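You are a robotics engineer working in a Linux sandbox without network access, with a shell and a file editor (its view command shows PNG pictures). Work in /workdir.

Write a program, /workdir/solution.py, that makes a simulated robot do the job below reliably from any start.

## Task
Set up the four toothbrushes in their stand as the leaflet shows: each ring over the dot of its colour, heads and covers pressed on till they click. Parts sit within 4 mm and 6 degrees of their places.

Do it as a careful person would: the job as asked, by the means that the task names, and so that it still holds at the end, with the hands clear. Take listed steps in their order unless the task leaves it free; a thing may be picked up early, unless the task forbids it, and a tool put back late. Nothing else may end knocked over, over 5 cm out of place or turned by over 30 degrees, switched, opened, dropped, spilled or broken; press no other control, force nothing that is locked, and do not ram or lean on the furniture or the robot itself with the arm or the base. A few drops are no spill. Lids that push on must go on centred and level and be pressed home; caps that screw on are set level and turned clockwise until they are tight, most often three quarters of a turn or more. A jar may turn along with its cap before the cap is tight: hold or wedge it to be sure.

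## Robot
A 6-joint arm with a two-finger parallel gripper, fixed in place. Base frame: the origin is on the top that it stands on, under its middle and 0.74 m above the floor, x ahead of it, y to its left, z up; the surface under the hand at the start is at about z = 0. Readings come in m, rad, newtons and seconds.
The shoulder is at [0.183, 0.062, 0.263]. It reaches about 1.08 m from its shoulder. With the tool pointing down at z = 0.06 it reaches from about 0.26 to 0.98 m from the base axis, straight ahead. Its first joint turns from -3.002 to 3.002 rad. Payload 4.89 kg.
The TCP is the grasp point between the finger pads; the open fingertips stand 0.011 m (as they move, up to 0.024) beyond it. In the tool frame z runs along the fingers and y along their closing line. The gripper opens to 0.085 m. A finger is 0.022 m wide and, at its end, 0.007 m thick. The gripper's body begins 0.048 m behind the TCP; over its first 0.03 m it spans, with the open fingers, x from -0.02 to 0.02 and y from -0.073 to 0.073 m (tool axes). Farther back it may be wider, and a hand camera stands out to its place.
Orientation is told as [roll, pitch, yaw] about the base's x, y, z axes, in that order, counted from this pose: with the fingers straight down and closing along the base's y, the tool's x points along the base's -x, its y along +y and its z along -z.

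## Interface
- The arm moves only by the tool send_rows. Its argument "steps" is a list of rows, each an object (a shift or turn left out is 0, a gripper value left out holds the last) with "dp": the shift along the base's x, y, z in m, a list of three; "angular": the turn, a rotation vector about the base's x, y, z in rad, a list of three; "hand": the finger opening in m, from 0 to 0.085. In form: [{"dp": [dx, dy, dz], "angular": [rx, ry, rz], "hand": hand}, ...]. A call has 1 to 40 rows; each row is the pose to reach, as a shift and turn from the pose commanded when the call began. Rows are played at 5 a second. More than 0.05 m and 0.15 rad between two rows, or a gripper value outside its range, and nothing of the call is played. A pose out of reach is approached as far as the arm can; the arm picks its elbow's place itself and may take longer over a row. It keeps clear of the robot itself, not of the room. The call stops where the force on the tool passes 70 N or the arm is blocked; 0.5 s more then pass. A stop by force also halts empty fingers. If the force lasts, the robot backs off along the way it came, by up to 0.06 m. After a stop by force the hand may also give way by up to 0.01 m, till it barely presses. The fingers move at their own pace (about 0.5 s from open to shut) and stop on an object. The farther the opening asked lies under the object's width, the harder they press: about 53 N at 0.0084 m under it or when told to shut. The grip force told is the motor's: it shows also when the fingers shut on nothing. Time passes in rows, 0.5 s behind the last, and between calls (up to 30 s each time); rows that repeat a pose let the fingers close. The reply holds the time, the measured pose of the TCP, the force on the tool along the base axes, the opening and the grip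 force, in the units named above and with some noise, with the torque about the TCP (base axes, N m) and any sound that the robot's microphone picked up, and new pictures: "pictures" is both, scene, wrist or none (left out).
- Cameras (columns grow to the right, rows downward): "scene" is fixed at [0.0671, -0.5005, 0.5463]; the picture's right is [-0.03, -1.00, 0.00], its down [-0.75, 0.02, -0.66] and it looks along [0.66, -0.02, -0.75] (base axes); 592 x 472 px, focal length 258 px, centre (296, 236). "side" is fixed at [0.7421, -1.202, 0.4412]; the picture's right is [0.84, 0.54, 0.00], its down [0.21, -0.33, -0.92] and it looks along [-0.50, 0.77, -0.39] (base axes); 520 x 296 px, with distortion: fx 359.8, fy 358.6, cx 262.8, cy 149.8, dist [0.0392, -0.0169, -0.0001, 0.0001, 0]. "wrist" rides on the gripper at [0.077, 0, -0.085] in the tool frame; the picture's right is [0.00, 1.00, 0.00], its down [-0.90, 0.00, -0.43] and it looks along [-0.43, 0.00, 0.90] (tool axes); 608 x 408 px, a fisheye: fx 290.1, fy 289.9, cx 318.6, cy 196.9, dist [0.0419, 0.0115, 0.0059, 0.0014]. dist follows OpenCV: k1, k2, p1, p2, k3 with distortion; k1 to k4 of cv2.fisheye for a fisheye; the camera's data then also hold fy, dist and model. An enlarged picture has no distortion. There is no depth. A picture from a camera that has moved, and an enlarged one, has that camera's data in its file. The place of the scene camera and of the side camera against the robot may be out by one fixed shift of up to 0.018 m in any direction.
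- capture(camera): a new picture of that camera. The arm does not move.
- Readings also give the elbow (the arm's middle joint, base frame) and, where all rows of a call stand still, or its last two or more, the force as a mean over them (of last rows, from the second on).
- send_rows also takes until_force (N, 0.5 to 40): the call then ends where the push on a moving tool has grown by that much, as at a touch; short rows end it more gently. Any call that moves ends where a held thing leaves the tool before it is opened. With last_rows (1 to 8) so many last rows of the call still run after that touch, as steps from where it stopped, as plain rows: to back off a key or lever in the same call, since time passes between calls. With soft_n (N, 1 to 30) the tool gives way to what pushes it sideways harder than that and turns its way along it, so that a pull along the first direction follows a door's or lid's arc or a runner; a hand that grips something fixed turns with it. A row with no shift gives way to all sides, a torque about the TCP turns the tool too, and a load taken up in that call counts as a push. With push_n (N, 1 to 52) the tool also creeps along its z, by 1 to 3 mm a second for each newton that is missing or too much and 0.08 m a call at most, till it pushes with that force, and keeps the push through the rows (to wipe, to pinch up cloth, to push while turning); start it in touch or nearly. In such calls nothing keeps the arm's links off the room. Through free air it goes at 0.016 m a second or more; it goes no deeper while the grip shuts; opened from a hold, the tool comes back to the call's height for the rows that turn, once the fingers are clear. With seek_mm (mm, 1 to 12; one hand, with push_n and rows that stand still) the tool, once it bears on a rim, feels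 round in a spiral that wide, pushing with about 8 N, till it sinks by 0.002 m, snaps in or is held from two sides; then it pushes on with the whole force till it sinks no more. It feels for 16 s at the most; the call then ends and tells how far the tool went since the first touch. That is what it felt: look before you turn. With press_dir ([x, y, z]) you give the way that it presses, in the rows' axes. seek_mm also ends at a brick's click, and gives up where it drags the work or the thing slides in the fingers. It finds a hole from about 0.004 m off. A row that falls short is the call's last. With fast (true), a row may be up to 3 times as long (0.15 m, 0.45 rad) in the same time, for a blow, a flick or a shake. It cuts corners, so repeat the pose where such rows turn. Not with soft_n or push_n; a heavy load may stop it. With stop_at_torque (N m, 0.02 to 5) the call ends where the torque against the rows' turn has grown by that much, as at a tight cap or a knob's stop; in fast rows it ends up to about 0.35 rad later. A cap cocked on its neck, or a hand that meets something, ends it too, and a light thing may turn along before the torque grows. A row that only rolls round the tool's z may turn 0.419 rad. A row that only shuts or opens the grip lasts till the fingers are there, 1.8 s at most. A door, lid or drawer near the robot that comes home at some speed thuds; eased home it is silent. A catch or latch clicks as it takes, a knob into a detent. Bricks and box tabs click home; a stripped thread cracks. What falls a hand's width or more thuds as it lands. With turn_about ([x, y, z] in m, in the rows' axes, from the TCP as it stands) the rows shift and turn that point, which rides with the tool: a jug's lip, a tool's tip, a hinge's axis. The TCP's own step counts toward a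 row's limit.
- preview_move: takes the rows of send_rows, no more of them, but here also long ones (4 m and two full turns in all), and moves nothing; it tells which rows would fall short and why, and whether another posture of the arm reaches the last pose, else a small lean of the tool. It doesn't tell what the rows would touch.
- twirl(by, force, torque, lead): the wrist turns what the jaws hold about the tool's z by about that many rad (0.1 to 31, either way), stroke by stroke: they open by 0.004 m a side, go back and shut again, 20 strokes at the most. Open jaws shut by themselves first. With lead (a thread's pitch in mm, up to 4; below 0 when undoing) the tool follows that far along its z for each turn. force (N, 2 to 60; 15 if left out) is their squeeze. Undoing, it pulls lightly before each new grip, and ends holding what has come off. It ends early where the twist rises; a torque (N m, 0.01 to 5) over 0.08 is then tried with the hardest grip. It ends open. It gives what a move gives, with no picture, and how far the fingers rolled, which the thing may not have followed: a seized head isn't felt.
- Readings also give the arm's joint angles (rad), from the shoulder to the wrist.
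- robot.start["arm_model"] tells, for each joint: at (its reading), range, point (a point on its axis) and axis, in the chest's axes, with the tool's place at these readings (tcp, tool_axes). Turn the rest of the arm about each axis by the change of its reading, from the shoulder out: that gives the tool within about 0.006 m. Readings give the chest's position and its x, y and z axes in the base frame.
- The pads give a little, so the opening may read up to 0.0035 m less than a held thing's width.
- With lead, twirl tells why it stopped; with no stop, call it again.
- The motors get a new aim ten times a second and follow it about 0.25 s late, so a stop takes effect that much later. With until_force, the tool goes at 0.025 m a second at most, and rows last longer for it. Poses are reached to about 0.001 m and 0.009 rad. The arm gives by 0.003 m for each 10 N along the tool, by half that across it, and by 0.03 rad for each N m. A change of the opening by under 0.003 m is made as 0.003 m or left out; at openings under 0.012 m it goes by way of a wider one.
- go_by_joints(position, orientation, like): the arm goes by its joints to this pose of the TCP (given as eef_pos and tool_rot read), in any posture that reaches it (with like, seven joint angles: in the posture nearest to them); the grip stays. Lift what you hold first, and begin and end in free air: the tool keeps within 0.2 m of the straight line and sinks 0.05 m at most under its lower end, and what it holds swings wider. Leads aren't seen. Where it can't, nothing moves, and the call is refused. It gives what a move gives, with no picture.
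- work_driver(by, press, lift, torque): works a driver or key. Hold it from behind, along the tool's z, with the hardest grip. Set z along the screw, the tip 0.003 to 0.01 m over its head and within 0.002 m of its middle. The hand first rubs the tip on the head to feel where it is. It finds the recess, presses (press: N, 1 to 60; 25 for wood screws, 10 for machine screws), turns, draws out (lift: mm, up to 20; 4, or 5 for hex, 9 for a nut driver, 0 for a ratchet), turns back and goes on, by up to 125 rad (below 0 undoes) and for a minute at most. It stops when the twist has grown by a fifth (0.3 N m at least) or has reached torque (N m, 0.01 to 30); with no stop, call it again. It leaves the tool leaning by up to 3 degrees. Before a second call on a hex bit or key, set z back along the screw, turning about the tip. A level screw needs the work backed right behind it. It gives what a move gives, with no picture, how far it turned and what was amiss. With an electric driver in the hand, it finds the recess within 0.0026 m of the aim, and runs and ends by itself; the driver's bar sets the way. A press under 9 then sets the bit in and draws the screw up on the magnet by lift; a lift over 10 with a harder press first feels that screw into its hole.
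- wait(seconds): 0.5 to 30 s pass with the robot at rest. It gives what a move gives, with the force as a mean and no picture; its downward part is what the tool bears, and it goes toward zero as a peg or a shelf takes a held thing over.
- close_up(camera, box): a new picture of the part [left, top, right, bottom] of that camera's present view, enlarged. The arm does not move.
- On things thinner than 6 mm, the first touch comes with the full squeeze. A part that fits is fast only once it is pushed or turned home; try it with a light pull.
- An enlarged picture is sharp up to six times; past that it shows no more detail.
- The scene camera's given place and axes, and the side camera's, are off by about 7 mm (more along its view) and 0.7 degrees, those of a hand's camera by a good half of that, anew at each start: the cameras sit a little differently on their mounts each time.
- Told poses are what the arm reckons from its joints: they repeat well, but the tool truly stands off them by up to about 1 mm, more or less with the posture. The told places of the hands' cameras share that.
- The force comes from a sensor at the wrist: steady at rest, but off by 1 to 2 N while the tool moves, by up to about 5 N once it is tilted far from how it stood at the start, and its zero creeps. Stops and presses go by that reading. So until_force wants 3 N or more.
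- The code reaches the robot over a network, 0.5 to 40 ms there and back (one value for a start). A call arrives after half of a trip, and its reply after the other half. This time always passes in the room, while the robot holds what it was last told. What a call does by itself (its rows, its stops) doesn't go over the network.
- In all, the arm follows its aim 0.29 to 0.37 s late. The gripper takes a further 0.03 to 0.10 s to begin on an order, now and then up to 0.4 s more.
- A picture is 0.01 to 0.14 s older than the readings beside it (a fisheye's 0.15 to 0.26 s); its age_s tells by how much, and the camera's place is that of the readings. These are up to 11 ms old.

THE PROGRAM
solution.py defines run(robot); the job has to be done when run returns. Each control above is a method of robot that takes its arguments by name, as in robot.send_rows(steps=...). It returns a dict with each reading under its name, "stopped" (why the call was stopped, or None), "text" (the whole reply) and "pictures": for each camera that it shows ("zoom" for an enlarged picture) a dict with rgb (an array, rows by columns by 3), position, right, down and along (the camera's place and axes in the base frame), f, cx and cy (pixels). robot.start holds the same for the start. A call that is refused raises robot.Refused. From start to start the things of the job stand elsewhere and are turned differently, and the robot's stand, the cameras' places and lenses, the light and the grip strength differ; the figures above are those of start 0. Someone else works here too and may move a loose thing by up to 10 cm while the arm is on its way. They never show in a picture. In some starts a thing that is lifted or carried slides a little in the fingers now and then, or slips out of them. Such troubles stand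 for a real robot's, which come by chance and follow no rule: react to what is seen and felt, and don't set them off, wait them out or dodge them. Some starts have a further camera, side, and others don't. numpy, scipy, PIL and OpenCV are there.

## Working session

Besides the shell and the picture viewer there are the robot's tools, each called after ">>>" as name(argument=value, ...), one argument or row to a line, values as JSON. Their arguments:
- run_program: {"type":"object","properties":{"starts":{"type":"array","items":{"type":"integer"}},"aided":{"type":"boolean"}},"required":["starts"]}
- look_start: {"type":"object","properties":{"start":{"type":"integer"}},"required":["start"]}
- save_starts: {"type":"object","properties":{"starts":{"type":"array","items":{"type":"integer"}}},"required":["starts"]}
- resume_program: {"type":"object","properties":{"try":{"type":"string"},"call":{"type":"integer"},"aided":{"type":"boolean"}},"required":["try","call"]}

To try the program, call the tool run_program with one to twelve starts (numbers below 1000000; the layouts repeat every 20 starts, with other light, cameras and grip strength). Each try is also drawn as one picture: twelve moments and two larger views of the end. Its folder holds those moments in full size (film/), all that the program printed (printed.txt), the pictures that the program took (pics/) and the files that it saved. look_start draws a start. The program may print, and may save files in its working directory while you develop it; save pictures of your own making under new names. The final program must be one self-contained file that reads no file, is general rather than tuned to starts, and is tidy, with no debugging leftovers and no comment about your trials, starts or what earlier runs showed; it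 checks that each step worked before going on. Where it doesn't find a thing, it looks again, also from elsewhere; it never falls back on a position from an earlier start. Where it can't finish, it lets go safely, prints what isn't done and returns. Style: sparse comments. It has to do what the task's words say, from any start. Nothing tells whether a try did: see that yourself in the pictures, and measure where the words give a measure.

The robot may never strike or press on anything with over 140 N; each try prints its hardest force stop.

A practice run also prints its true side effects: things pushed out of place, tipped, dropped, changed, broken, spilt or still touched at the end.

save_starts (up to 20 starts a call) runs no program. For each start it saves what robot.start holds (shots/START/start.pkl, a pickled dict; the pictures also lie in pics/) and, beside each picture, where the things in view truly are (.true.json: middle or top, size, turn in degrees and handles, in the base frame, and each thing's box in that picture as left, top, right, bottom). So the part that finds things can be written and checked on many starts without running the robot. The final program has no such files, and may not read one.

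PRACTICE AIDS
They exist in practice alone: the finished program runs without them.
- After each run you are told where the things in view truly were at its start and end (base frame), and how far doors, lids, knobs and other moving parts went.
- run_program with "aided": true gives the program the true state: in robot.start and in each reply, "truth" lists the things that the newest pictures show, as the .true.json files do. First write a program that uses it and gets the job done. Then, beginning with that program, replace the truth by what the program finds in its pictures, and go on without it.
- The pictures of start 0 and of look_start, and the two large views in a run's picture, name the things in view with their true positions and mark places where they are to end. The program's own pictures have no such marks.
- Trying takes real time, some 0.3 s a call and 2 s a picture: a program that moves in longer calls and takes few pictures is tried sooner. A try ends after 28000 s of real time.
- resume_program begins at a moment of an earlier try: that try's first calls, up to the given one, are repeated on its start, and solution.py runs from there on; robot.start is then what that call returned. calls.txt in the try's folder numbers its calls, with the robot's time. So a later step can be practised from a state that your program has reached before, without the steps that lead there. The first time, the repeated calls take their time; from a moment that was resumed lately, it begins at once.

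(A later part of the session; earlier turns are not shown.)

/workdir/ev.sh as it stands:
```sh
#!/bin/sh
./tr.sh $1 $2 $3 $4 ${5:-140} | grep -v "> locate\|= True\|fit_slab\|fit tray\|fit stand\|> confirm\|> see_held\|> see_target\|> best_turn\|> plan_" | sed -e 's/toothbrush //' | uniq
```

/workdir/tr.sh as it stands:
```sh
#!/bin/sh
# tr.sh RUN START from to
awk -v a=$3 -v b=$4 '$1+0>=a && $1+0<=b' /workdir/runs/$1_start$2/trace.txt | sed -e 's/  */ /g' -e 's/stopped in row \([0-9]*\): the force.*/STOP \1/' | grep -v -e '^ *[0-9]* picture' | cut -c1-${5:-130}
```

View /workdir/v/a.png

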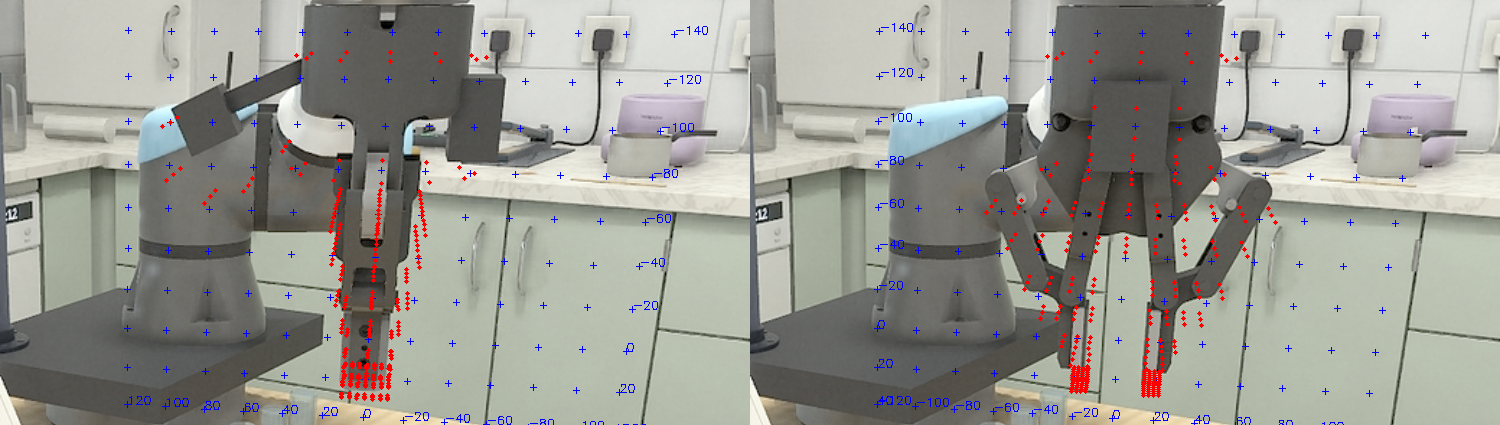

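```bash
cd /workdir; ./ev.sh 023 18 148 173 | grep -v "fit \|review"; echo; ./ev.sh 023 19 412 433 | grep -v "review"; ./ev.sh 023 19 476 494 | grep -v "review"
```

```text
148 . 20 rows [ 338.5 -649.8 162.2] F [-0.5 1.3 -0.1] w 85.0 
149 . 15 rows [ 337.8 -666.6 161.8] F [-0.3 1.2 0.2] w 85.0 
150 > stand_up handle
150 = (<<run_path>.Pose object at 0x7eff9a9d3050>, True)
151 . 2 rows [ 337.8 -666.6 228.4] F [-0.4 0.7 -0.3] w 85.0 
152 . 13 rows [ 356.2 -672.9 238.5] F [-1.1 0.3 0.3] w 85.0 
152 > grasp handle
153 . 7 rows [ 357.6 -673.8 114.4] F [-0.7 0.1 0.1] w 37.1 
154 . 17 rows [ 357. -673.1 38.9] F [-0.3 0. 0.5] w 37.1 
155 . 3 rows [ 357. -673.1 39. ] F [-0.7 0.2 0.6] w 26.9 
155 > park True
156 . 6 rows [ 357.1 -672.7 251.1] F [-1.1 0.2 -1.6] w 26.9 
157 . 20 rows [ 491.6 -620.1 251.5] F [ 0. 1.9 -1.4] w 26.9 
158 . 4 rows [ 491.3 -620.2 251.4] F [-0.3 2. -1.5] w 26.9 
159 . 4 rows [ 491.3 -620.2 251.4] F [-0.5 2.1 -1.5] w 26.9 
159 ! Trouble('the arm could not get there')
159 > let_go the arm could not get there
160 . 1 rows [ 491.3 -620.3 252.3] F [-0.5 2.1 -1.2] w 26.9 
161 . 17 rows [ 376.6 -542.8 254.1] F [-0.4 0.6 -1. ] w 26.9 
162 = [ 334.7 -543.9 -0.4] yaw -81.4 tilt 0.0
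163 . 8 rows [ 375.3 -741.2 230.2] F [-0.7 1.1 -1.6] w 26.9 
164 = [ 334.8 -740.5 -0. ] yaw 0.0 tilt 0.0
165 . 18 rows [ 377.2 -161.6 229.9] F [-1. 0.7 -1.4] w 26.9 
166 = [ 335.3 -160.6 0. ] yaw 0.1 tilt 0.0
166 > park
167 . 2 rows [ 377.2 -161.9 275.5] F [-0.5 0.4 -2. ] w 26.9 
168 . 12 rows [ 537.7 -184.6 251.8] F [-1.4 0.4 -1.9] w 26.9 
169 . 7 rows [ 538.4 -186. 82. ] F [-1.1 1.1 -1.8] w 26.9 
170 = 0.0014
171 . 3 rows [ 536.2 -185.5 64.6] F [-1.3 0.2 -2.2] w 26.9 
172 . 11 rows [ 536.9 -185.6 51.9] F [-0.9 1. -0.4] w 26.9 STOP 9
172 > release
173 NEW handle [ 515. -181. 74.] -20.0 0
173 . 3 rows [ 536.8 -185.6 51.8] F [-1.7 0.9 -0.7] w 37.4 

412 . 2 rows [ 304.7 -375.2 228.3] F [-0.5 0.5 -0.7] w 84.8 
413 . 21 rows [ 317.7 -384.7 226.8] F [-0.1 0.2 0. ] w 84.8 
413 > grasp cover
414 . 7 rows [ 317.6 -384.4 75.3] F [0.2 0.3 0.2] w 40.0 
415 . 11 rows [ 317.5 -385.3 27.1] F [0.1 0.4 0.4] w 40.0 
416 . 3 rows [ 317.6 -385.2 27. ] F [0.3 0.2 0.3] w 26.0 
416 > park False
417 . 6 rows [ 317.5 -384.5 243.6] F [-0.2 0.4 -0.5] w 26.0 
418 . 8 rows [ 486.8 -346.6 228.1] F [0. 0.3 0.5] w 26.0 
419 . 7 rows [ 486.2 -346. 58.2] F [-0.2 0.2 0.2] w 26.0 
420 . 3 rows [ 486. -345.9 39.7] F [-0.1 0.1 0.3] w 26.0 
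421 . 10 rows [ 486.8 -346. 27.5] F [0.5 0.4 0.9] w 26.0 STOP 9
421 > release
422 NEW travel cover [ 489. -345. 13.] 119.0 90
422 . 3 rows [ 486.8 -346.1 27.5] F [-0.1 0.2 0.4] w 40.4 
423 . 4 rows [ 486.7 -345.6 75. ] F [ 0.1 -0.1 -0.1] w 40.4 
424 . 5 rows [ 486.3 -345.5 241.1] F [0. 0.4 0.1] w 40.4 
425 . 12 rows [ 489.5 -327. 156.6] F [-0.1 0.2 0. ] w 85.2 
427 . 18 rows [ 504.9 -353. 156.8] F [ 0.3 0.1 -0.5] w 85.2 
428 fit cover [ 526.3 -322.8 11.7] yaw -165.4 tilt 89.2 share 0.46 | err [ 0.2 0.4 -0.7] yaw 165.6 (tilt 90)
428 fit cover [ 455.3 -364.4 12.7] yaw -131.1 tilt 90.7 share 0.35 | err [ 3.4 2.3 -0.8] yaw -160.1 (tilt 90)
428 fit cover [ 526.3 -322.8 11.7] yaw -165.4 tilt 89.2 share 0.46 | err [ 0.2 0.4 -0.7] yaw 165.6 (tilt 90)
428 = (<<run_path>.Pose object at 0x7ff506036b70>, True)
429 . 2 rows [ 504.8 -352.9 227.5] F [ 0.5 0. -0.3] w 85.2 
430 . 23 rows [ 491.5 -349.9 227.7] F [-0.8 0.4 -0.3] w 85.2 
431 . 15 rows [ 484.4 -347.9 227.2] F [ 0.1 0.1 -2.1] w 85.2 
431 > grasp cover
432 NEW travel cover [ 509. -396. 13.] -7.0 90
432 . 7 rows [ 483.8 -347.3 74.5] F [-0.4 -0.3 -1.5] w 40.4 
433 NEW travel cover [ 517. -397. 13.] -8.0 90
433 . 11 rows [ 483.9 -346.8 43.4] F [ 0. -0.5 -1.4] w 40.4 STOP 9
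433 ! Trouble('the fingers met something on the way down')
433 > let_go the fingers met something on the way down
476 . 5 rows [ 517.4 -338.5 240. ] F [ 0.7 0. -1.1] w 40.4 
477 . 14 rows [ 504. -334.9 156.5] F [ 0. 0. -0.2] w 85.2 
479 . 18 rows [ 533.1 -335.2 157.1] F [-0.4 0.1 -0.2] w 85.2 
480 fit cover [ 518.4 -301.2 11.9] yaw -50.4 tilt 89.5 share 0.44 | err [-0.1 -0.2 -0.8] yaw 41.6 (tilt 90)
480 fit cover [ 517.5 -385.8 12.4] yaw -136.4 tilt 90.4 share 0.37 | err [-0.1 1.2 -0.9] yaw -44.4 (tilt 90)
480 fit cover [ 518.4 -301.2 11.9] yaw -50.8 tilt 89.5 share 0.44 | err [-0.1 -0.2 -0.8] yaw 41.2 (tilt 90)
480 = (<<run_path>.Pose object at 0x7ff50604d370>, True)
481 . 2 rows [ 532.8 -334.8 227.9] F [ 0.2 0.2 -0.4] w 85.2 
482 . 17 rows [ 518.6 -339.4 226.6] F [ 0.9 -0.7 -1.4] w 85.2 
482 > grasp cover
483 . 7 rows [ 517.7 -339.4 75.1] F [ 0.6 -0.7 -1.1] w 40.0 
484 NEW blue marker ring [ 484. -499. 131.] 151.0 5
484 NEW handle [ 488. -497. 82.] -175.0 5
484 NEW sonic brush head [ 481. -501. 168.] -174.0 5
484 . 11 rows [ 517.8 -338.8 27.2] F [ 0.6 -0.4 -1. ] w 40.0 
485 . 3 rows [ 517.8 -338.8 27.2] F [ 0.7 -0.6 -0.6] w 26.0 
485 > park True
486 . 6 rows [ 518. -338.4 243.3] F [ 1. -1.2 -1.6] w 26.0 
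487 . 15 rows [ 518.1 -329.6 237. ] F [-1.1 0.5 0.5] w 26.0 
488 . 7 rows [ 518.5 -330.2 67.7] F [-0.8 0.5 0.9] w 26.0 
489 fit cover [ 518.4 -344. 29.7] yaw -90.0 tilt 0.1 share 0.37 | err [ 0.4 1. -0.3] yaw 73.0 (tilt 0)
489 fit cover [ 518.4 -343.4 30.3] yaw -90.0 tilt 2.7 share 0.32 | err [ 0.5 -0.4 0.2] yaw 73.0 (tilt 0)
489 fit cover [ 518.5 -346. 29.8] yaw -90.0 tilt 2.8 share 0.28 | err [ 0.4 1.2 -0.3] yaw 73.0 (tilt 0)
489 fit cover [ 518.2 -344. 27.9] yaw -90.0 tilt 6.9 share 0.18 | err [-0.1 -4.2 -2.4] yaw 73.0 (tilt 0)
489 fit cover [ 518.3 -345. 30.9] yaw -90.0 tilt 6.9 share 0.28 | err [0.3 5.2 0.6] yaw 73.0 (tilt 0)
489 fit cover [ 518.1 -338. 29.7] yaw -90.0 tilt 12.0 share 0.19 | err [-0.1 -2. -1.3] yaw 73.0 (tilt 0)
489 fit cover [ 519.1 -350.6 30.2] yaw -90.0 tilt 11.9 share 0.23 | err [ 1.2 3.2 -0.7] yaw 73.0 (tilt 0)
489 = 0.0013
490 . 3 rows [ 517.7 -330.8 50. ] F [-0.7 0.8 0.4] w 26.0 
491 . 11 rows [ 518.8 -331.3 37.6] F [-0.8 0.6 0.5] w 26.0 STOP 9
491 > release
492 NEW travel cover [ 518. -346. 43.] -73.0 0
492 . 3 rows [ 517.7 -330.9 37.9] F [-1.2 0.2 0.4] w 40.4 
493 . 4 rows [ 516.8 -330.7 86.5] F [-0.7 0.9 0.4] w 40.4 
494 . 4 rows [ 516.9 -331.1 245. ] F [-0.8 0.7 0.3] w 40.4 
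494 > pick cover
494 = grip [ 0. 0. 76.] [180. 0. 0.]
```

```bash
cd /workdir; ls; wc -l src/*.py; cat go.sh build.py ed.py
```

```text
aided.py
base.py
build.py
cal.py
dbg.py
dev.py
dims.py
e1.py
e2.py
e3.py
e4.py
ed.py
ev.sh
geo.py
go.sh
held.py
mont.py
pics
plan.py
prof.py
runs
shots
sl.py
solution.py
src
src_v1
start0
summ.py
t1.py
t10.py
t11.py
t12.py
t2.py
t3.py
t4.py
t5.py
t6.py
t7.py
t8.py
t9.py
tab.py
tl.py
tr.sh
trace.txt
v
vis.py
x1.py
x2.py
x_cfg.py
x_drop.py
x_hand.py
   15 src/a_head.py
   87 src/b_geom.py
  112 src/c_shapes.py
  217 src/d_view.py
   56 src/e_room.py
  154 src/f_arm.py
  157 src/g_find.py
  818 src/h_job.py
 1616 total
#!/bin/sh
cd /workdir; PYTHONPATH=/workdir python3 /tmp/e.py && python3 build.py ${1:-dbg.py} && python3 -c "import solution" && echo built
import glob,sys
src=''.join(open(f).read() for f in sorted(glob.glob('/workdir/src/[a-h]_*.py')))
for extra in sys.argv[1:]: src+='\n\n'+open(extra).read()
open('/workdir/solution.py','w').write(src)
def sub(f,a,b,count=1):
    p='/workdir/src/'+f; s=open(p).read()
    assert s.count(a)>=1,(f,a)
    assert count!=1 or s.count(a)==1,(f,a,s.count(a))
    open(p,'w').write(s.replace(a,b))
def between(f,a,b,new):
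    p='/workdir/src/'+f; s=open(p).read()
    i=s.index(a); j=s.index(b,i+1) if b else len(s)
    open(p,'w').write(s[:i]+new+s[j:])
```

```bash
cd /workdir; cat src/a_head.py src/b_geom.py src/c_shapes.py src/d_view.py
```

```text
"""Sets up four toothbrushes in their stand: handles, rings, heads, covers."""
import itertools
from contextlib import suppress
from dataclasses import dataclass

import cv2
import numpy as np
from scipy.interpolate import interp1d
from scipy.optimize import least_squares
from scipy.spatial.transform import Rotation

MM = 0.001
DEG = np.pi / 180
X, Y, Z = np.eye(3)
DOWN = np.diag([-1.0, 1.0, -1.0])


# ---------------------------------------------------------------- geometry

def unit(v):
    return v / np.maximum(np.linalg.norm(v, axis=-1, keepdims=True), 1e-12)


def wrap(angle):
    return (angle + np.pi) % (2 * np.pi) - np.pi


def turn(vector):
    return cv2.Rodrigues(np.asarray(vector, float))[0]


def turn_of(matrix):
    return Rotation.from_matrix(matrix).as_rotvec()


def tool_axes(yaw, lean=0.0, roll=0.0):
    return turn(Z * yaw) @ turn(Y * lean) @ turn(X * roll) @ DOWN


def tool_angles(axes):
    return Rotation.from_matrix(axes @ DOWN).as_euler('ZYX')


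class Pose:
    """A rigid placement. A part's origin is its foot, z its axis and x its face."""

    def __init__(self, p=(0, 0, 0), R=np.eye(3)):
        self.p, self.R = np.array(p, float), R

    def __call__(self, points):
        return np.asarray(points) @ self.R.T + self.p

    def __matmul__(self, other):
        return Pose(self(other.p), self.R @ other.R)

    def inverse(self):
        return Pose(-self.R.T @ self.p, self.R.T)

    def shifted(self, by):
        return Pose(self.p + by, self.R)

    def spun(self, angle):
        return Pose(self.p, self.R @ turn(Z * angle))

    def at(self, height):
        return self.p + self.R[:, 2] * height

    def swung(self, pivot, vector):
        R = turn(vector)
        return Pose(pivot + R @ (self.p - pivot), R @ self.R)

    @property
    def yaw(self):
        return np.arctan2(self.R[1, 0], self.R[0, 0])

    @property
    def heading(self):
        """The direction in which z leans."""
        return np.arctan2(self.R[1, 2], self.R[0, 2])

    @property
    def tilt(self):
        return np.arccos(np.clip(self.R[2, 2], -1, 1))


def upright(point, yaw=0.0):
    return Pose(point, turn(Z * yaw))


def apart(a, b):
    """How far two poses differ, a turn counting as the way of a point 3 cm out."""
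    return np.linalg.norm(a.p - b.p) + 0.03 * np.linalg.norm(turn_of(a.R @ b.R.T))


def lattice(reach, step, axes=(X, Y)):
    ticks = np.arange(-np.floor(reach / step), np.floor(reach / step) + 1) * step
    return np.array(list(itertools.product(ticks, repeat=len(axes)))) @ np.array(axes)


def combine(*shifts):
    """Every sum of one shift from each list."""
    return sum(np.array(column) for column in zip(*itertools.product(*shifts)))


# ---------------------------------------------------------------- the parts (mm)

# The stand and the trays face along x, like the parts in them.
HOLES = np.array([(0, y, 8) for y in (-90, -30, 30, 90)]) * MM
DOTS = HOLES[:, None] + np.array([(31.5, 0, 28.2), (-31.5, 0, 28.2)]) * MM
SIDE_DOTS = HOLES[:, None] + np.array([(38, 0, 10), (-38, 0, 10)]) * MM
STAND_HALF, TRAY_HALF = np.array([38, 125]) * MM, np.array([75, 125]) * MM
TRAY_FLOOR, TRAY_RIM, TRAY_WALL, CUP_TOP = np.array([4.4, 11.6, 2.4, 24]) * MM
BACK_ROW, FRONT_ROW = (np.array([(x, y, 4.4) for y in (-90, -30, 30, 90)]) * MM for x in (-38, 38))
COLOURS = {'blue': (75, 135, 210), 'pink': (230, 135, 170), 'green': (90, 180, 95), 'orange': (240, 135, 45)}


class Shape:
    """Round pieces (foot, axis, length, r0, r1, bore), circles and lines, in a thing's frame."""

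    def __init__(self, length, radius, clear=False):
        self.length, self.radius, self.clear = length * MM, radius * MM, clear
        self.pieces, self.circles, self.lines = [], [], []

    def piece(self, z0, z1, r0, r1=None, bore=0.0, foot=(0, 0, 0), axis=Z):
        r1 = r0 if r1 is None else r1
        self.pieces.append(((foot + axis * z0) * MM, axis, (z1 - z0) * MM, r0 * MM, r1 * MM, bore * MM))

    def circle(self, z, r, foot=(0, 0, 0), axis=Z, weight=1.0):
        self.circles.append(((foot + axis * z) * MM, axis, r * MM, weight))

    def rectangle(self, z, half, corner):
        for a, b, side in ((0, 1, 1), (0, 1, -1), (1, 0, 1), (1, 0, -1)):
            ends = np.full((2, 3), float(z))
            ends[:, a], ends[:, b] = (corner - half[a], half[a] - corner), side * half[b]
            self.lines.append(ends * MM)


def make_stand():
    s = Shape(36, 0, clear=True)
    for dot in DOTS.reshape(-1, 3):
        s.circle(0, 4.6, dot / MM)
    return s


def make_tray():
    s = Shape(11.6, 0, clear=True)
    s.rectangle(11.6, TRAY_HALF / MM, 16)
    s.rectangle(11.6, (TRAY_HALF - TRAY_WALL) / MM, 16)
    return s


def make_handle():
    s = Shape(147, 13.6)
    for piece in ((0, 83, 13.6), (83, 112, 13.6, 13), (112, 117, 10.2), (117, 118, 10.2, 9.2),
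                  (118, 126, 5.5), (126, 127, 5.5, 4.5), (127, 146.2, 2), (146.2, 147, 2, 1.35)):
        s.piece(*piece)
    for z, r in ((112, 13), (117, 10.2), (118, 9.2), (126, 5.5), (127, 4.5)):
        s.circle(z, r)
    s.circle(146.2, 2, weight=3)
    s.circle(147, 1.35, weight=3)
    return s


def make_ring():
    s = Shape(8.3, 9.35)
    s.piece(0, 8.3, 9.35, bore=5.95)
    for z, r in itertools.product((0, 8.3), (5.95, 9.35)):
        s.circle(z, r)
    return s


def make_stem():
    """As much of a head as looks the same from all sides."""
    s = Shape(65.5, 6.6)
    for piece in ((0, 23, 6.6), (23, 30, 6.6, 5.35), (30, 37, 5.35, 4.3), (37, 43.5, 4.3, 3.4), (43.5, 54, 3.4)):
        s.piece(*piece)
    s.circle(0, 6.6, weight=3)
    return s


def make_head():
    s, disc = make_stem(), np.array([0, 0, 58.6])
    s.piece(-2.7, 1.95, 6.5, foot=disc, axis=X)
    s.circle(-2.7, 6.5, disc, X, weight=1.5)
    s.circle(1.95, 6.5, disc, X, weight=1.5)
    for count, r in ((11, 4.37), (5, 1.82)):
        for a in np.arange(count) * 2 * np.pi / count:
            foot = disc + r * np.array([0, np.cos(a), np.sin(a)])
            s.piece(1.95, 7.9, 1.0, foot=foot, axis=X)
            s.circle(7.9, 1.0, foot, X, weight=0.5)
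    return s


def make_cover():
    s = Shape(86, 13, clear=True)
    s.piece(0, 84.5, 12.95)
    s.piece(0, 82.4, 10.6)
    for z, r, weight in ((0, 12.95, 1), (0, 10.6, 1), (82.5, 10.55, 2), (84.6, 12.55, 1.5), (86.1, 10.2, 1)):
        s.circle(z, r, weight=weight)
    return s


STAND, TRAY, STEM = make_stand(), make_tray(), make_stem()
SHAPES = {'handle': make_handle(), 'ring': make_ring(), 'head': make_head(), 'cover': make_cover()}


def laid(shape):
    """The pose of a shape that lies along x with its middle over the origin."""
    return Pose((-shape.length / 2, 0, shape.radius), turn(Y * np.pi / 2))


def finger_tip(opening):
    """How far the fingertips stand beyond the TCP."""
    return np.sqrt((57.5 * MM) ** 2 - (opening / 2 - 5.5 * MM) ** 2) - 33 * MM


# ---------------------------------------------------------------- pictures

class View:
    """A picture with its camera; `mount` corrects the told place and axes of the camera."""

    def __init__(self, picture, mount=np.zeros(6), tool=None, opening=0.0):
        self.rgb = np.ascontiguousarray(picture['rgb'])
        self.tool, self.opening = tool, opening
        u, _, vt = np.linalg.svd(np.array([picture[k] for k in ('right', 'down', 'along')], float))
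        self.told = Pose(picture['position'], (u @ vt).T)
        self.focal = np.array([picture['f'], picture.get('fy', picture['f'])])
        self.centre = np.array([picture['cx'], picture['cy']]) - 0.5
        self.model, self.dist = picture.get('model'), picture.get('dist')
        self.size = np.array(self.rgb.shape[1::-1])
        self.tone = np.sqrt(self.rgb.astype(np.float32) + 6)
        self.heed, self.slopes = np.ones(self.rgb.shape[:2], np.float32), {}
        self.remount(mount)

    def remount(self, mount):
        self.pose = self.told @ Pose(mount[3:], turn(mount[:3]))
        return self

    def project(self, points):
        q = (np.asarray(points) - self.pose.p) @ self.pose.R
        r = np.maximum(np.hypot(q[..., 0], q[..., 1]), 1e-9)
        if self.model == 'fisheye':
            t = np.arctan2(r, q[..., 2])
            gain = t * np.polyval([*self.dist[3::-1], 1], t * t) / r
        else:
            gain = 1 / np.maximum(q[..., 2], 1e-6)
            if self.dist is not None:
                gain = gain * np.polyval([self.dist[1], self.dist[0], 1], np.minimum(r * gain, 1.2) ** 2)
        return q[..., :2] * gain[..., None] * self.focal + self.centre

    def inside(self, pixels, border=2):
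        return ((pixels >= border) & (pixels <= self.size - 1 - border)).all(-1)

    def scale(self, point):
        """Pixels for each metre at that point."""
        across = unit(np.cross(point - self.pose.p, self.pose.R[:, 1])) * MM
        return np.linalg.norm(self.project(point + across) - self.project(point)) / MM

    def overlook(self, points):
        """From now on, edges within the hull of these points do not count."""
        hull = cv2.convexHull(self.project(points).round().astype(np.int32))
        cv2.fillConvexPoly(self.heed, hull, 0)
        cv2.polylines(self.heed, [hull], True, 0, 4)
        self.slopes.clear()

    def colours(self, points):
        return sample(self.rgb, self.project(points)).astype(float)

    def behind_fingers(self, points):
        if self.tool is None:
            return np.zeros(points.shape[:-1], bool)
        w, tip = self.opening / 2, finger_tip(self.opening)
        eye = self.tool.inverse()(self.pose.p)
        ray = self.tool.inverse()(points) - eye
        ray[np.abs(ray) < 1e-9] = 1e-9
        hidden = np.zeros(points.shape[:-1], bool)
        boxes = [((-0.012, w + 0.0002, tip - 0.039), (0.012, w + 0.012, tip + 0.001)),
                 ((-0.02, w + 0.002, -0.08), (0.02, w + 0.05, tip - 0.038)),
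                 ((-0.01, w + 0.002, tip - 0.04), (0.01, w + 0.022, tip - 0.012)),
                 ((-0.03, 0, -0.1), (0.03, 0.07, -0.06))]
        for (low, high), side in itertools.product(boxes, (1, -1)):
            t = (np.array([low, high])[:, None] * (1, side, 1) - eye) / ray.reshape(-1, 3)
            enter, leave = t.min(0).max(-1), t.max(0).min(-1)
            hidden |= ((enter < leave) & (enter < 1) & (leave > 0)).reshape(hidden.shape)
        return hidden


def sample(image, pixels):
    flat = pixels.reshape(-1, 2).astype(np.float32)
    rows = np.resize(flat, (len(flat) // 1024 + 1, 1024, 2))
    out = cv2.remap(image, rows, None, cv2.INTER_LINEAR)
    return out.reshape(-1, *image.shape[2:])[:len(flat)].reshape(*pixels.shape[:-1], *image.shape[2:])


def hidden_by(shape, pose, points, eye):
    """Which of the points the shape hides from the eye."""
    if shape.clear:
        return np.zeros(len(points), bool)
    start = pose.inverse()(points)
    ray = unit(pose.inverse()(eye) - start)
    foot, axis, length, r0, r1, bore = (np.array(column) for column in zip(*shape.pieces))
    offset = start[:, None] - foot
    s, ds = (offset * axis).sum(-1), ray @ axis.T + 1e-12
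    offset, across = offset - s[..., None] * axis, ray[:, None] - ds[..., None] * axis
    a, b = (across ** 2).sum(-1) + 1e-12, (offset * across).sum(-1)

    def chord(radius):
        root = np.sqrt(np.maximum(b * b - a * ((offset ** 2).sum(-1) - radius ** 2), 0))
        return (-b - root) / a, (-b + root) / a

    ends = np.array([0.05 * MM - s, length - 0.05 * MM - s]) / ds
    enter, leave = chord(np.minimum(r0, r1) - 0.05 * MM)
    enter, leave = np.maximum(np.maximum(enter, ends.min(0)), 0), np.minimum(leave, ends.max(0))
    free = chord(bore + 0.05 * MM)
    through = (bore > 0) & (free[0] <= enter) & (leave <= free[1])
    return ((enter < leave) & ~through).any(-1)


def outline(shape, pose, view, others=()):
    """The edges that the view should show: points, their pixels, normals there and weights."""
    eye = pose.inverse()(view.pose.p)
    points, tangents, weights = [], [], []
    for centre, axis, r, weight in shape.circles:
        a = np.linspace(0, 2 * np.pi, int(np.clip(r * 5000, 8, 40)), endpoint=False)[:, None]
        u = unit(np.cross(axis, eye - centre))
        v = np.cross(axis, u)
        points.append(centre + r * (np.cos(a) * u + np.sin(a) * v))
        tangents.append(np.cos(a) * v - np.sin(a) * u)
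        weights.append(np.full(len(a), weight))
    for a, b in shape.lines:
        points.append(np.linspace(a, b, 30))
        tangents.append(np.tile(unit(b - a), (30, 1)))
        weights.append(np.ones(30))
    for foot, axis, length, r0, r1, _ in shape.pieces:
        along = (eye - foot) @ axis
        towards = eye - foot - along * axis
        cosine = (r0 + (r1 - r0) * along / length) / np.linalg.norm(towards)
        if abs(cosine) > 0.9 or length < 2 * MM:
            continue
        count = int(np.clip(length / (2 * MM), 3, 22))
        t = (np.arange(count)[:, None] + 0.5) / count
        for side in (1, -1):
            out = cosine * unit(towards) + side * np.sqrt(1 - cosine ** 2) * np.cross(axis, unit(towards))
            line = length * axis + (r1 - r0) * out
            points.append(foot + r0 * out + t * line)
            tangents.append(np.tile(unit(line), (count, 1)))
            weights.append(np.full(count, 1.5 if r0 > 1.5 * MM else 0.5))
    points, tangents, weights = pose(np.vstack(points)), np.vstack(tangents) @ pose.R.T, np.hstack(weights)
    pixels = view.project(points)
    keep = view.inside(pixels, 6) & ~view.behind_fingers(points)
    for other, place in [(shape, pose), *others]:
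        keep &= ~hidden_by(other, place, points, view.pose.p)
    along = unit(view.project(points[keep] + tangents[keep] * 0.1 * MM) - pixels[keep])
    return points[keep], pixels[keep], along[:, ::-1] * (1, -1), weights[keep]


def edge_strength(view, pixels, normals, blur):
    """0 to 1: how clear an edge with that normal lies at each pixel."""
    blur = round(blur, 1)
    if blur not in view.slopes:
        smooth = cv2.GaussianBlur(view.tone, (0, 0), blur)
        gx, gy = (cv2.Sobel(smooth, cv2.CV_32F, *d, scale=blur / 8) for d in ((1, 0), (0, 1)))
        tensor = np.dstack([(gx * gx).sum(2), (gx * gy).sum(2), (gy * gy).sum(2)])
        view.slopes[blur] = tensor * view.heed[..., None], max(6 * np.median(tensor[..., 0] + tensor[..., 2]), 0.003)
    tensor, floor = view.slopes[blur]
    xx, xy, yy = np.moveaxis(sample(tensor, pixels), -1, 0)
    nx, ny = normals[..., 0], normals[..., 1]
    energy = np.maximum(xx * nx * nx + 2 * xy * nx * ny + yy * ny * ny, 0)
    return energy / (xx + yy + floor) * energy / (xx + yy + 1e-9), energy


def search(shape, poses, shifts, views, blur, others=()):
    """The pose and shift whose outline lies best on the pictures' edges, and its score."""
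    best = (poses[0], 0.0)
    for pose in poses:
        scores = np.zeros(len(shifts))
        for view in views:
            points, _, normals, weights = outline(shape, pose, view, others)
            if len(points) >= 12:
                sigma = max(1.0, blur * view.scale(pose.at(shape.length / 2)))
                clarity, _ = edge_strength(view, view.project(points + shifts[:, None]), normals, sigma)
                scores += clarity @ weights / weights.sum() / len(views)
        if scores.max() > best[1]:
            best = (pose.shifted(shifts[scores.argmax()]), scores.max())
    return best


def nearest_edges(view, pixels, normals, reach):
    """For each pixel, the way along its normal to the likeliest edge, and that edge's clarity."""
    steps = np.linspace(-2, 2, 33) * reach
    clarity, energy = edge_strength(view, pixels[:, None] + steps[:, None] * normals[:, None],
                                    normals[:, None], float(np.clip(round(reach / 3), 1, 3)))
    left, mid, right = energy[:, :-2], energy[:, 1:-1], energy[:, 2:]
    peaks = (mid > left) & (mid >= right)
    merit = peaks * clarity[:, 1:-1] * mid ** 0.25 * np.exp(-0.5 * (steps[1:-1] / reach) ** 2)
    i, k = np.arange(len(pixels)), merit.argmax(1)
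    bend = np.minimum(left[i, k] - 2 * mid[i, k] + right[i, k], -1e-9)
    way = steps[k + 1] + np.clip(0.5 * (left[i, k] - right[i, k]) / bend, -1, 1) * (steps[1] - steps[0])
    return way, clarity[i, k + 1] * peaks[i, k]


def refine(shape, pose, views, spread, prior=None, frame=np.eye(3), others=()):
    """Fits the outline to the edges. `spread` is how far the pose may lie from the prior:
    three shifts and three turns along the frame's axes. Returns the pose and the share that fits."""
    prior, share = prior or pose, 0.0
    for reach in np.array([1.0, 0.7, 0.5, 0.35, 0.25, 0.2, 0.2]) * MM:
        rows, ways, trust, counts = [], [], [], []
        for view in views:
            points, pixels, normals, weights = outline(shape, pose, view, others)
            if len(points) < 12:
                continue
            scale = view.scale(pose.at(shape.length / 2))
            way, clarity = nearest_edges(view, pixels, normals, max(reach * scale, 1.0))
            slope = np.stack([((view.project(points + 0.1 * MM * e) - pixels) * normals).sum(1)
                              for e in np.eye(3)], 1) / (0.1 * MM * scale)
            rows.append(np.hstack([slope @ frame, np.cross(points - pose.p, slope) @ frame]))
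            ways.append(way / scale)
            trust.append(clarity * weights / weights.sum())
            counts.append(np.full(len(way), max(reach, 1.0 / scale)))
        if not rows:
            return pose, 0.0
        rows, ways, trust, width = np.vstack(rows), np.hstack(ways), np.hstack(trust), np.hstack(counts)
        off = np.r_[(pose.p - prior.p) @ frame, turn_of(pose.R @ prior.R.T) @ frame]
        pull, step = 1 / np.array(spread) ** 2, np.zeros(6)
        for _ in range(4):
            fitting = trust / (1 + (2 * (ways - rows @ step) / width) ** 2) ** 2
            w = fitting * 30 / (width / 2) ** 2
            step = np.linalg.solve(rows.T * w @ rows + np.diag(pull), rows.T @ (w * ways) - pull * off)
        pose = Pose(pose.p + frame @ step[:3], turn(frame @ step[3:]) @ pose.R)
        share = (trust * (np.abs(ways - rows @ step) < width)).sum() / len(views)
    return pose, share
```

```bash
cd /workdir; cat src/e_room.py src/f_arm.py
```

```text
# ---------------------------------------------------------------- room for the hand

class Block:
    """An upright prism with a rounded rectangle for its plan; with `wall`, only a wall that thick."""

    def __init__(self, place, half, corner, top, wall=None):
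        self.place, self.half, self.corner, self.top, self.wall = place, np.array(half), corner, top, wall

    def beside(self, points):
        q = np.abs(((points - self.place.p) @ self.place.R)[..., :2]) - self.half + self.corner
        way = np.linalg.norm(np.maximum(q, 0), axis=-1) + np.minimum(q.max(-1), 0) - self.corner
        return np.maximum(way, -way - self.wall) if self.wall else way


def post(point, radius, top):
    return Block(upright(point), (radius, radius), radius, top)


def clearance(points, blocks):
    """The least distance from the points to the blocks; the last two axes are points and xyz."""
    least = np.full(points.shape[:-2], np.inf)
    for block in blocks:
        least = np.minimum(least, np.maximum(block.beside(points), points[..., 2] - block.top).min(-1))
    return least


def rise_needed(points, blocks, margin):
    """How far the points must rise to pass over the blocks."""
    rise = np.full(points.shape[:-2], -np.inf)
    for block in blocks:
        under = np.where(block.beside(points) < margin, block.top - points[..., 2], -np.inf)
        rise = np.maximum(rise, under.max(-1))
    return rise


def hand_points(opening):
    """Points on the fingers, the gripper's body, the camera and the wrist, in the tool frame."""
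    w, tip = opening / 2 / MM, finger_tip(opening) / MM
    points = [(x, side * y, tip - back)
              for back, inner, outer, half in ((0, w, w + 7, 11), (6, w, w + 7, 11), (13, w, w + 8, 11),
                                               (22, w, w + 13, 11), (36, w, w + 24, 13), (50, w, w + 32, 16),
                                               (70, 0, (w + 95) / 2, 19), (86, 0, 65, 20))
              for side in (1, -1) for y in np.linspace(inner, outer, 4 if back < 10 else 2 + back // 18)
              for x in np.linspace(-half, half, 7 if back < 10 else 3)]
    points += [(42 * np.cos(a), 42 * np.sin(a), z) for a in np.arange(12) * np.pi / 6 for z in (-80, -130, -180)]
    points += [(x, y, z) for x, z in ((45, -90), (62, -72), (80, -66), (98, -76), (100, -100)) for y in (-22, 0, 22)]
    return np.array(points) * MM


def body_points(shape, pose):
    """Points on a part's hull."""
    a = np.arange(8) * np.pi / 4
    return pose([(shape.radius * np.cos(t), shape.radius * np.sin(t), z)
                 for t in a for z in np.linspace(0, shape.length, 5)])


# ---------------------------------------------------------------- the arm

class Trouble(Exception):
    """A step did not work."""


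class Dropped(Trouble):
    """The held part left the fingers."""


class Missing(Trouble):
    """A search of the whole top did not find the part."""


class Arm:
    SHIFT_STEP, TURN_STEP = MM, 0.5 * DEG

    def __init__(self, robot):
        self.robot = robot
        start, model = robot.start, robot.start['arm_model']
        self.moving = [i for i, axis in enumerate(model['axis']) if np.any(axis)]
        chest = Pose(start['chest position'], np.array(start['chest axes']).T)
        self.rest = np.array(model['at'])[self.moving]
        self.limits = np.array(model['range'])[self.moving].T
        self.pivots = chest(np.array(model['point'])[self.moving])
        self.axes = unit(np.array(model['axis'])[self.moving]) @ chest.R.T
        self.rest_tool = chest @ Pose(model['tcp'], np.array(model['tool_axes']).T)
        self.mount, self.opening, self.clicks = np.zeros(6), min(start['gripper_width'], 0.085), 0
        self.read(start)
        self.aim = self.tool
        self.eye = View(start['pictures']['wrist'])
        self.eye_in_tool = self.tool.inverse() @ self.eye.told

    def read(self, reply):
        self.tool = Pose(reply['eef_pos'], Rotation.from_euler('xyz', reply['tool_rot']).as_matrix() @ DOWN)
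        self.joints = np.array(reply['joint angles'])[self.moving]
        self.force = np.array(reply['contact_force'])
        self.width = reply['gripper_width']
        self.clicks += any(word in str(reply.get('heard')) for word in ('snap', 'click'))
        return reply

    def chain(self, joints):
        """The tool's pose, its Jacobian and the joints' places at these joint angles."""
        R, p, pivots, axes = np.eye(3), np.zeros(3), [], []
        for pivot, axis, angle in zip(self.pivots, self.axes, joints - self.rest):
            pivots.append(R @ pivot + p)
            axes.append(R @ axis)
            R = R @ turn(axis * angle)
            p = pivots[-1] - R @ pivot
        tool, pivots, axes = Pose(p, R) @ self.rest_tool, np.array(pivots), np.array(axes)
        return tool, np.hstack([np.cross(axes, tool.p - pivots), axes]).T, pivots

    def solve(self, goal):
        """The joint angles for a pose, or None where the arm cannot comfortably take it."""
        bearing = np.arctan2(*(goal.p - self.pivots[0])[1::-1])
        joints = np.array([bearing - 0.2, 0.3, 1.5, 1.8, np.pi / 2, 0.0])
        joints[5] = joints[0] - tool_angles(goal.R)[0]
        low, high = self.limits[0] + 0.06, self.limits[1] - 0.06
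        low[2], high[2] = low[2] + 0.22, high[2] - 0.035
        for _ in range(25):
            tool, jacobian, _ = self.chain(joints)
            error = np.r_[goal.p - tool.p, turn_of(goal.R @ tool.R.T)]
            if np.abs(error).max() < 5e-4:
                joints[5] = wrap(joints[5])
                return joints if low[5] < joints[5] < high[5] else None
            step = np.linalg.solve(jacobian.T @ jacobian + 1e-5 * np.eye(6), jacobian.T @ error)
            joints = joints + step / max(1.0, 2 * np.abs(step).max())
            joints[:5] = np.clip(joints[:5], low[:5], high[:5])
        return None

    def easy_yaw(self, point):
        """The yaw that leaves the last joint in the middle of its range there."""
        return np.arctan2(*(point - self.pivots[0])[1::-1]) - 0.2

    def within_reach(self, point):
        return 0.2 < np.linalg.norm((point - self.pivots[0])[:2]) < 1.05

    def reaches(self, *poses):
        """Whether the arm can take all the poses; near its own base the robot is asked about the last."""
        if any(self.solve(pose) is None for pose in poses):
            return False
        goal = poses[-1]
        if np.linalg.norm((goal.p - self.pivots[0])[:2]) > 0.33:
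            return True
        rows = [{'dp': (pose.p - self.aim.p).tolist(), 'angular': turn_of(pose.R @ self.aim.R.T).tolist()} for pose in poses[-2:]]
        return 'fall short' not in self.robot.preview_move(steps=rows)['text']

    def send(self, poses, **options):
        """Plays the poses as rows. Returns the reply."""
        while True:
            turns = [turn_of(pose.R @ self.aim.R.T) for pose in poses[:40]]
            count = next((i for i, t in enumerate(turns) if np.linalg.norm(t) > 2.8), len(turns))
            rows = [{'dp': (pose.p - self.aim.p).tolist(), 'angular': t.tolist(), 'hand': self.opening}
                    for pose, t in zip(poses[:count], turns)]
            try:
                reply = self.read(self.robot.send_rows(steps=rows, **options))
            except self.robot.Refused as refusal:
                raise Trouble('the arm refused a move') from refusal
            self.aim, poses = poses[count - 1], poses[count:]
            if reply['stopped'] or (poses and np.linalg.norm(self.aim.p - self.tool.p) > 0.01):
                self.aim, poses = self.tool, []
            if 'left the tool' in (reply['stopped'] or ''):
                raise Dropped('it slipped out of the fingers')
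            if not poses:
                return reply

    def follow(self, corners, step=0.04, hold=2, **options):
        """Goes through the poses by straight lines; tells whether it got to the last."""
        poses, last = [], self.aim
        for corner in corners:
            twist = turn_of(corner.R @ last.R.T)
            count = int(max(np.linalg.norm(corner.p - last.p) / step, np.linalg.norm(twist) / 0.14)) + 1
            poses += [Pose(last.p + (corner.p - last.p) * t, turn(twist * t) @ last.R)
                      for t in np.arange(1, count + 1) / count]
            last = corner
        reply = self.send(poses + [last] * hold, **options)
        self.aim = self.tool
        return not reply['stopped'] and np.linalg.norm(self.tool.p - last.p) < 4 * MM

    def settle(self, goal, lever):
        """Puts the point `lever` of the tool exactly in place. The arm moves in whole steps of
        shift and turn, so a slight tilt makes up what lies between two shifts."""
        for gain in (1, 0.75, 0.75):
            twist = turn_of(goal.R @ self.tool.R.T)
            turns = np.vstack([np.zeros(3), np.round(twist / self.TURN_STEP) + lattice(1, 1)]) * self.TURN_STEP
            left = goal(lever) - self.tool(lever) - np.cross(turns, self.tool.R @ lever)
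            shifts = np.round(left / self.SHIFT_STEP) * self.SHIFT_STEP
            cost = np.hypot(np.linalg.norm((left - shifts)[:, :2], axis=1), 0.012 * np.linalg.norm(turns - twist, axis=1))
            best = cost.argmin()
            if cost[0] < cost[best] + 0.1 * MM and not shifts[0, :2].any() and abs(shifts[0, 2]) < 1.5 * MM:
                return
            self.shift(gain * shifts[best], gain * turns[best])

    def shift(self, by, twist=np.zeros(3)):
        return self.send([Pose(self.aim.p + by, turn(twist) @ self.aim.R)] * 2)

    def grip(self, opening):
        self.opening = opening
        self.send([self.aim] * 3)

    def picture(self, points=None):
        """A wrist picture, enlarged round the points if any are given."""
        if points is None:
            picture = self.robot.capture(camera='wrist')['pictures']['wrist']
        else:
            self.eye.told = self.tool @ self.eye_in_tool
            pixels = self.eye.remount(self.mount).project(points)
            half = np.clip(np.ptp(pixels, axis=0).max() / 2 + 6, 34, 200)
            middle = np.clip((pixels.min(0) + pixels.max(0)) / 2, half, self.eye.size - half)
            box = [int(v) for v in (*(middle - half), *(middle + half))]
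            picture = self.robot.close_up(camera='wrist', box=box)['pictures']['zoom']
        return View(picture, self.mount, self.tool, self.width)
```

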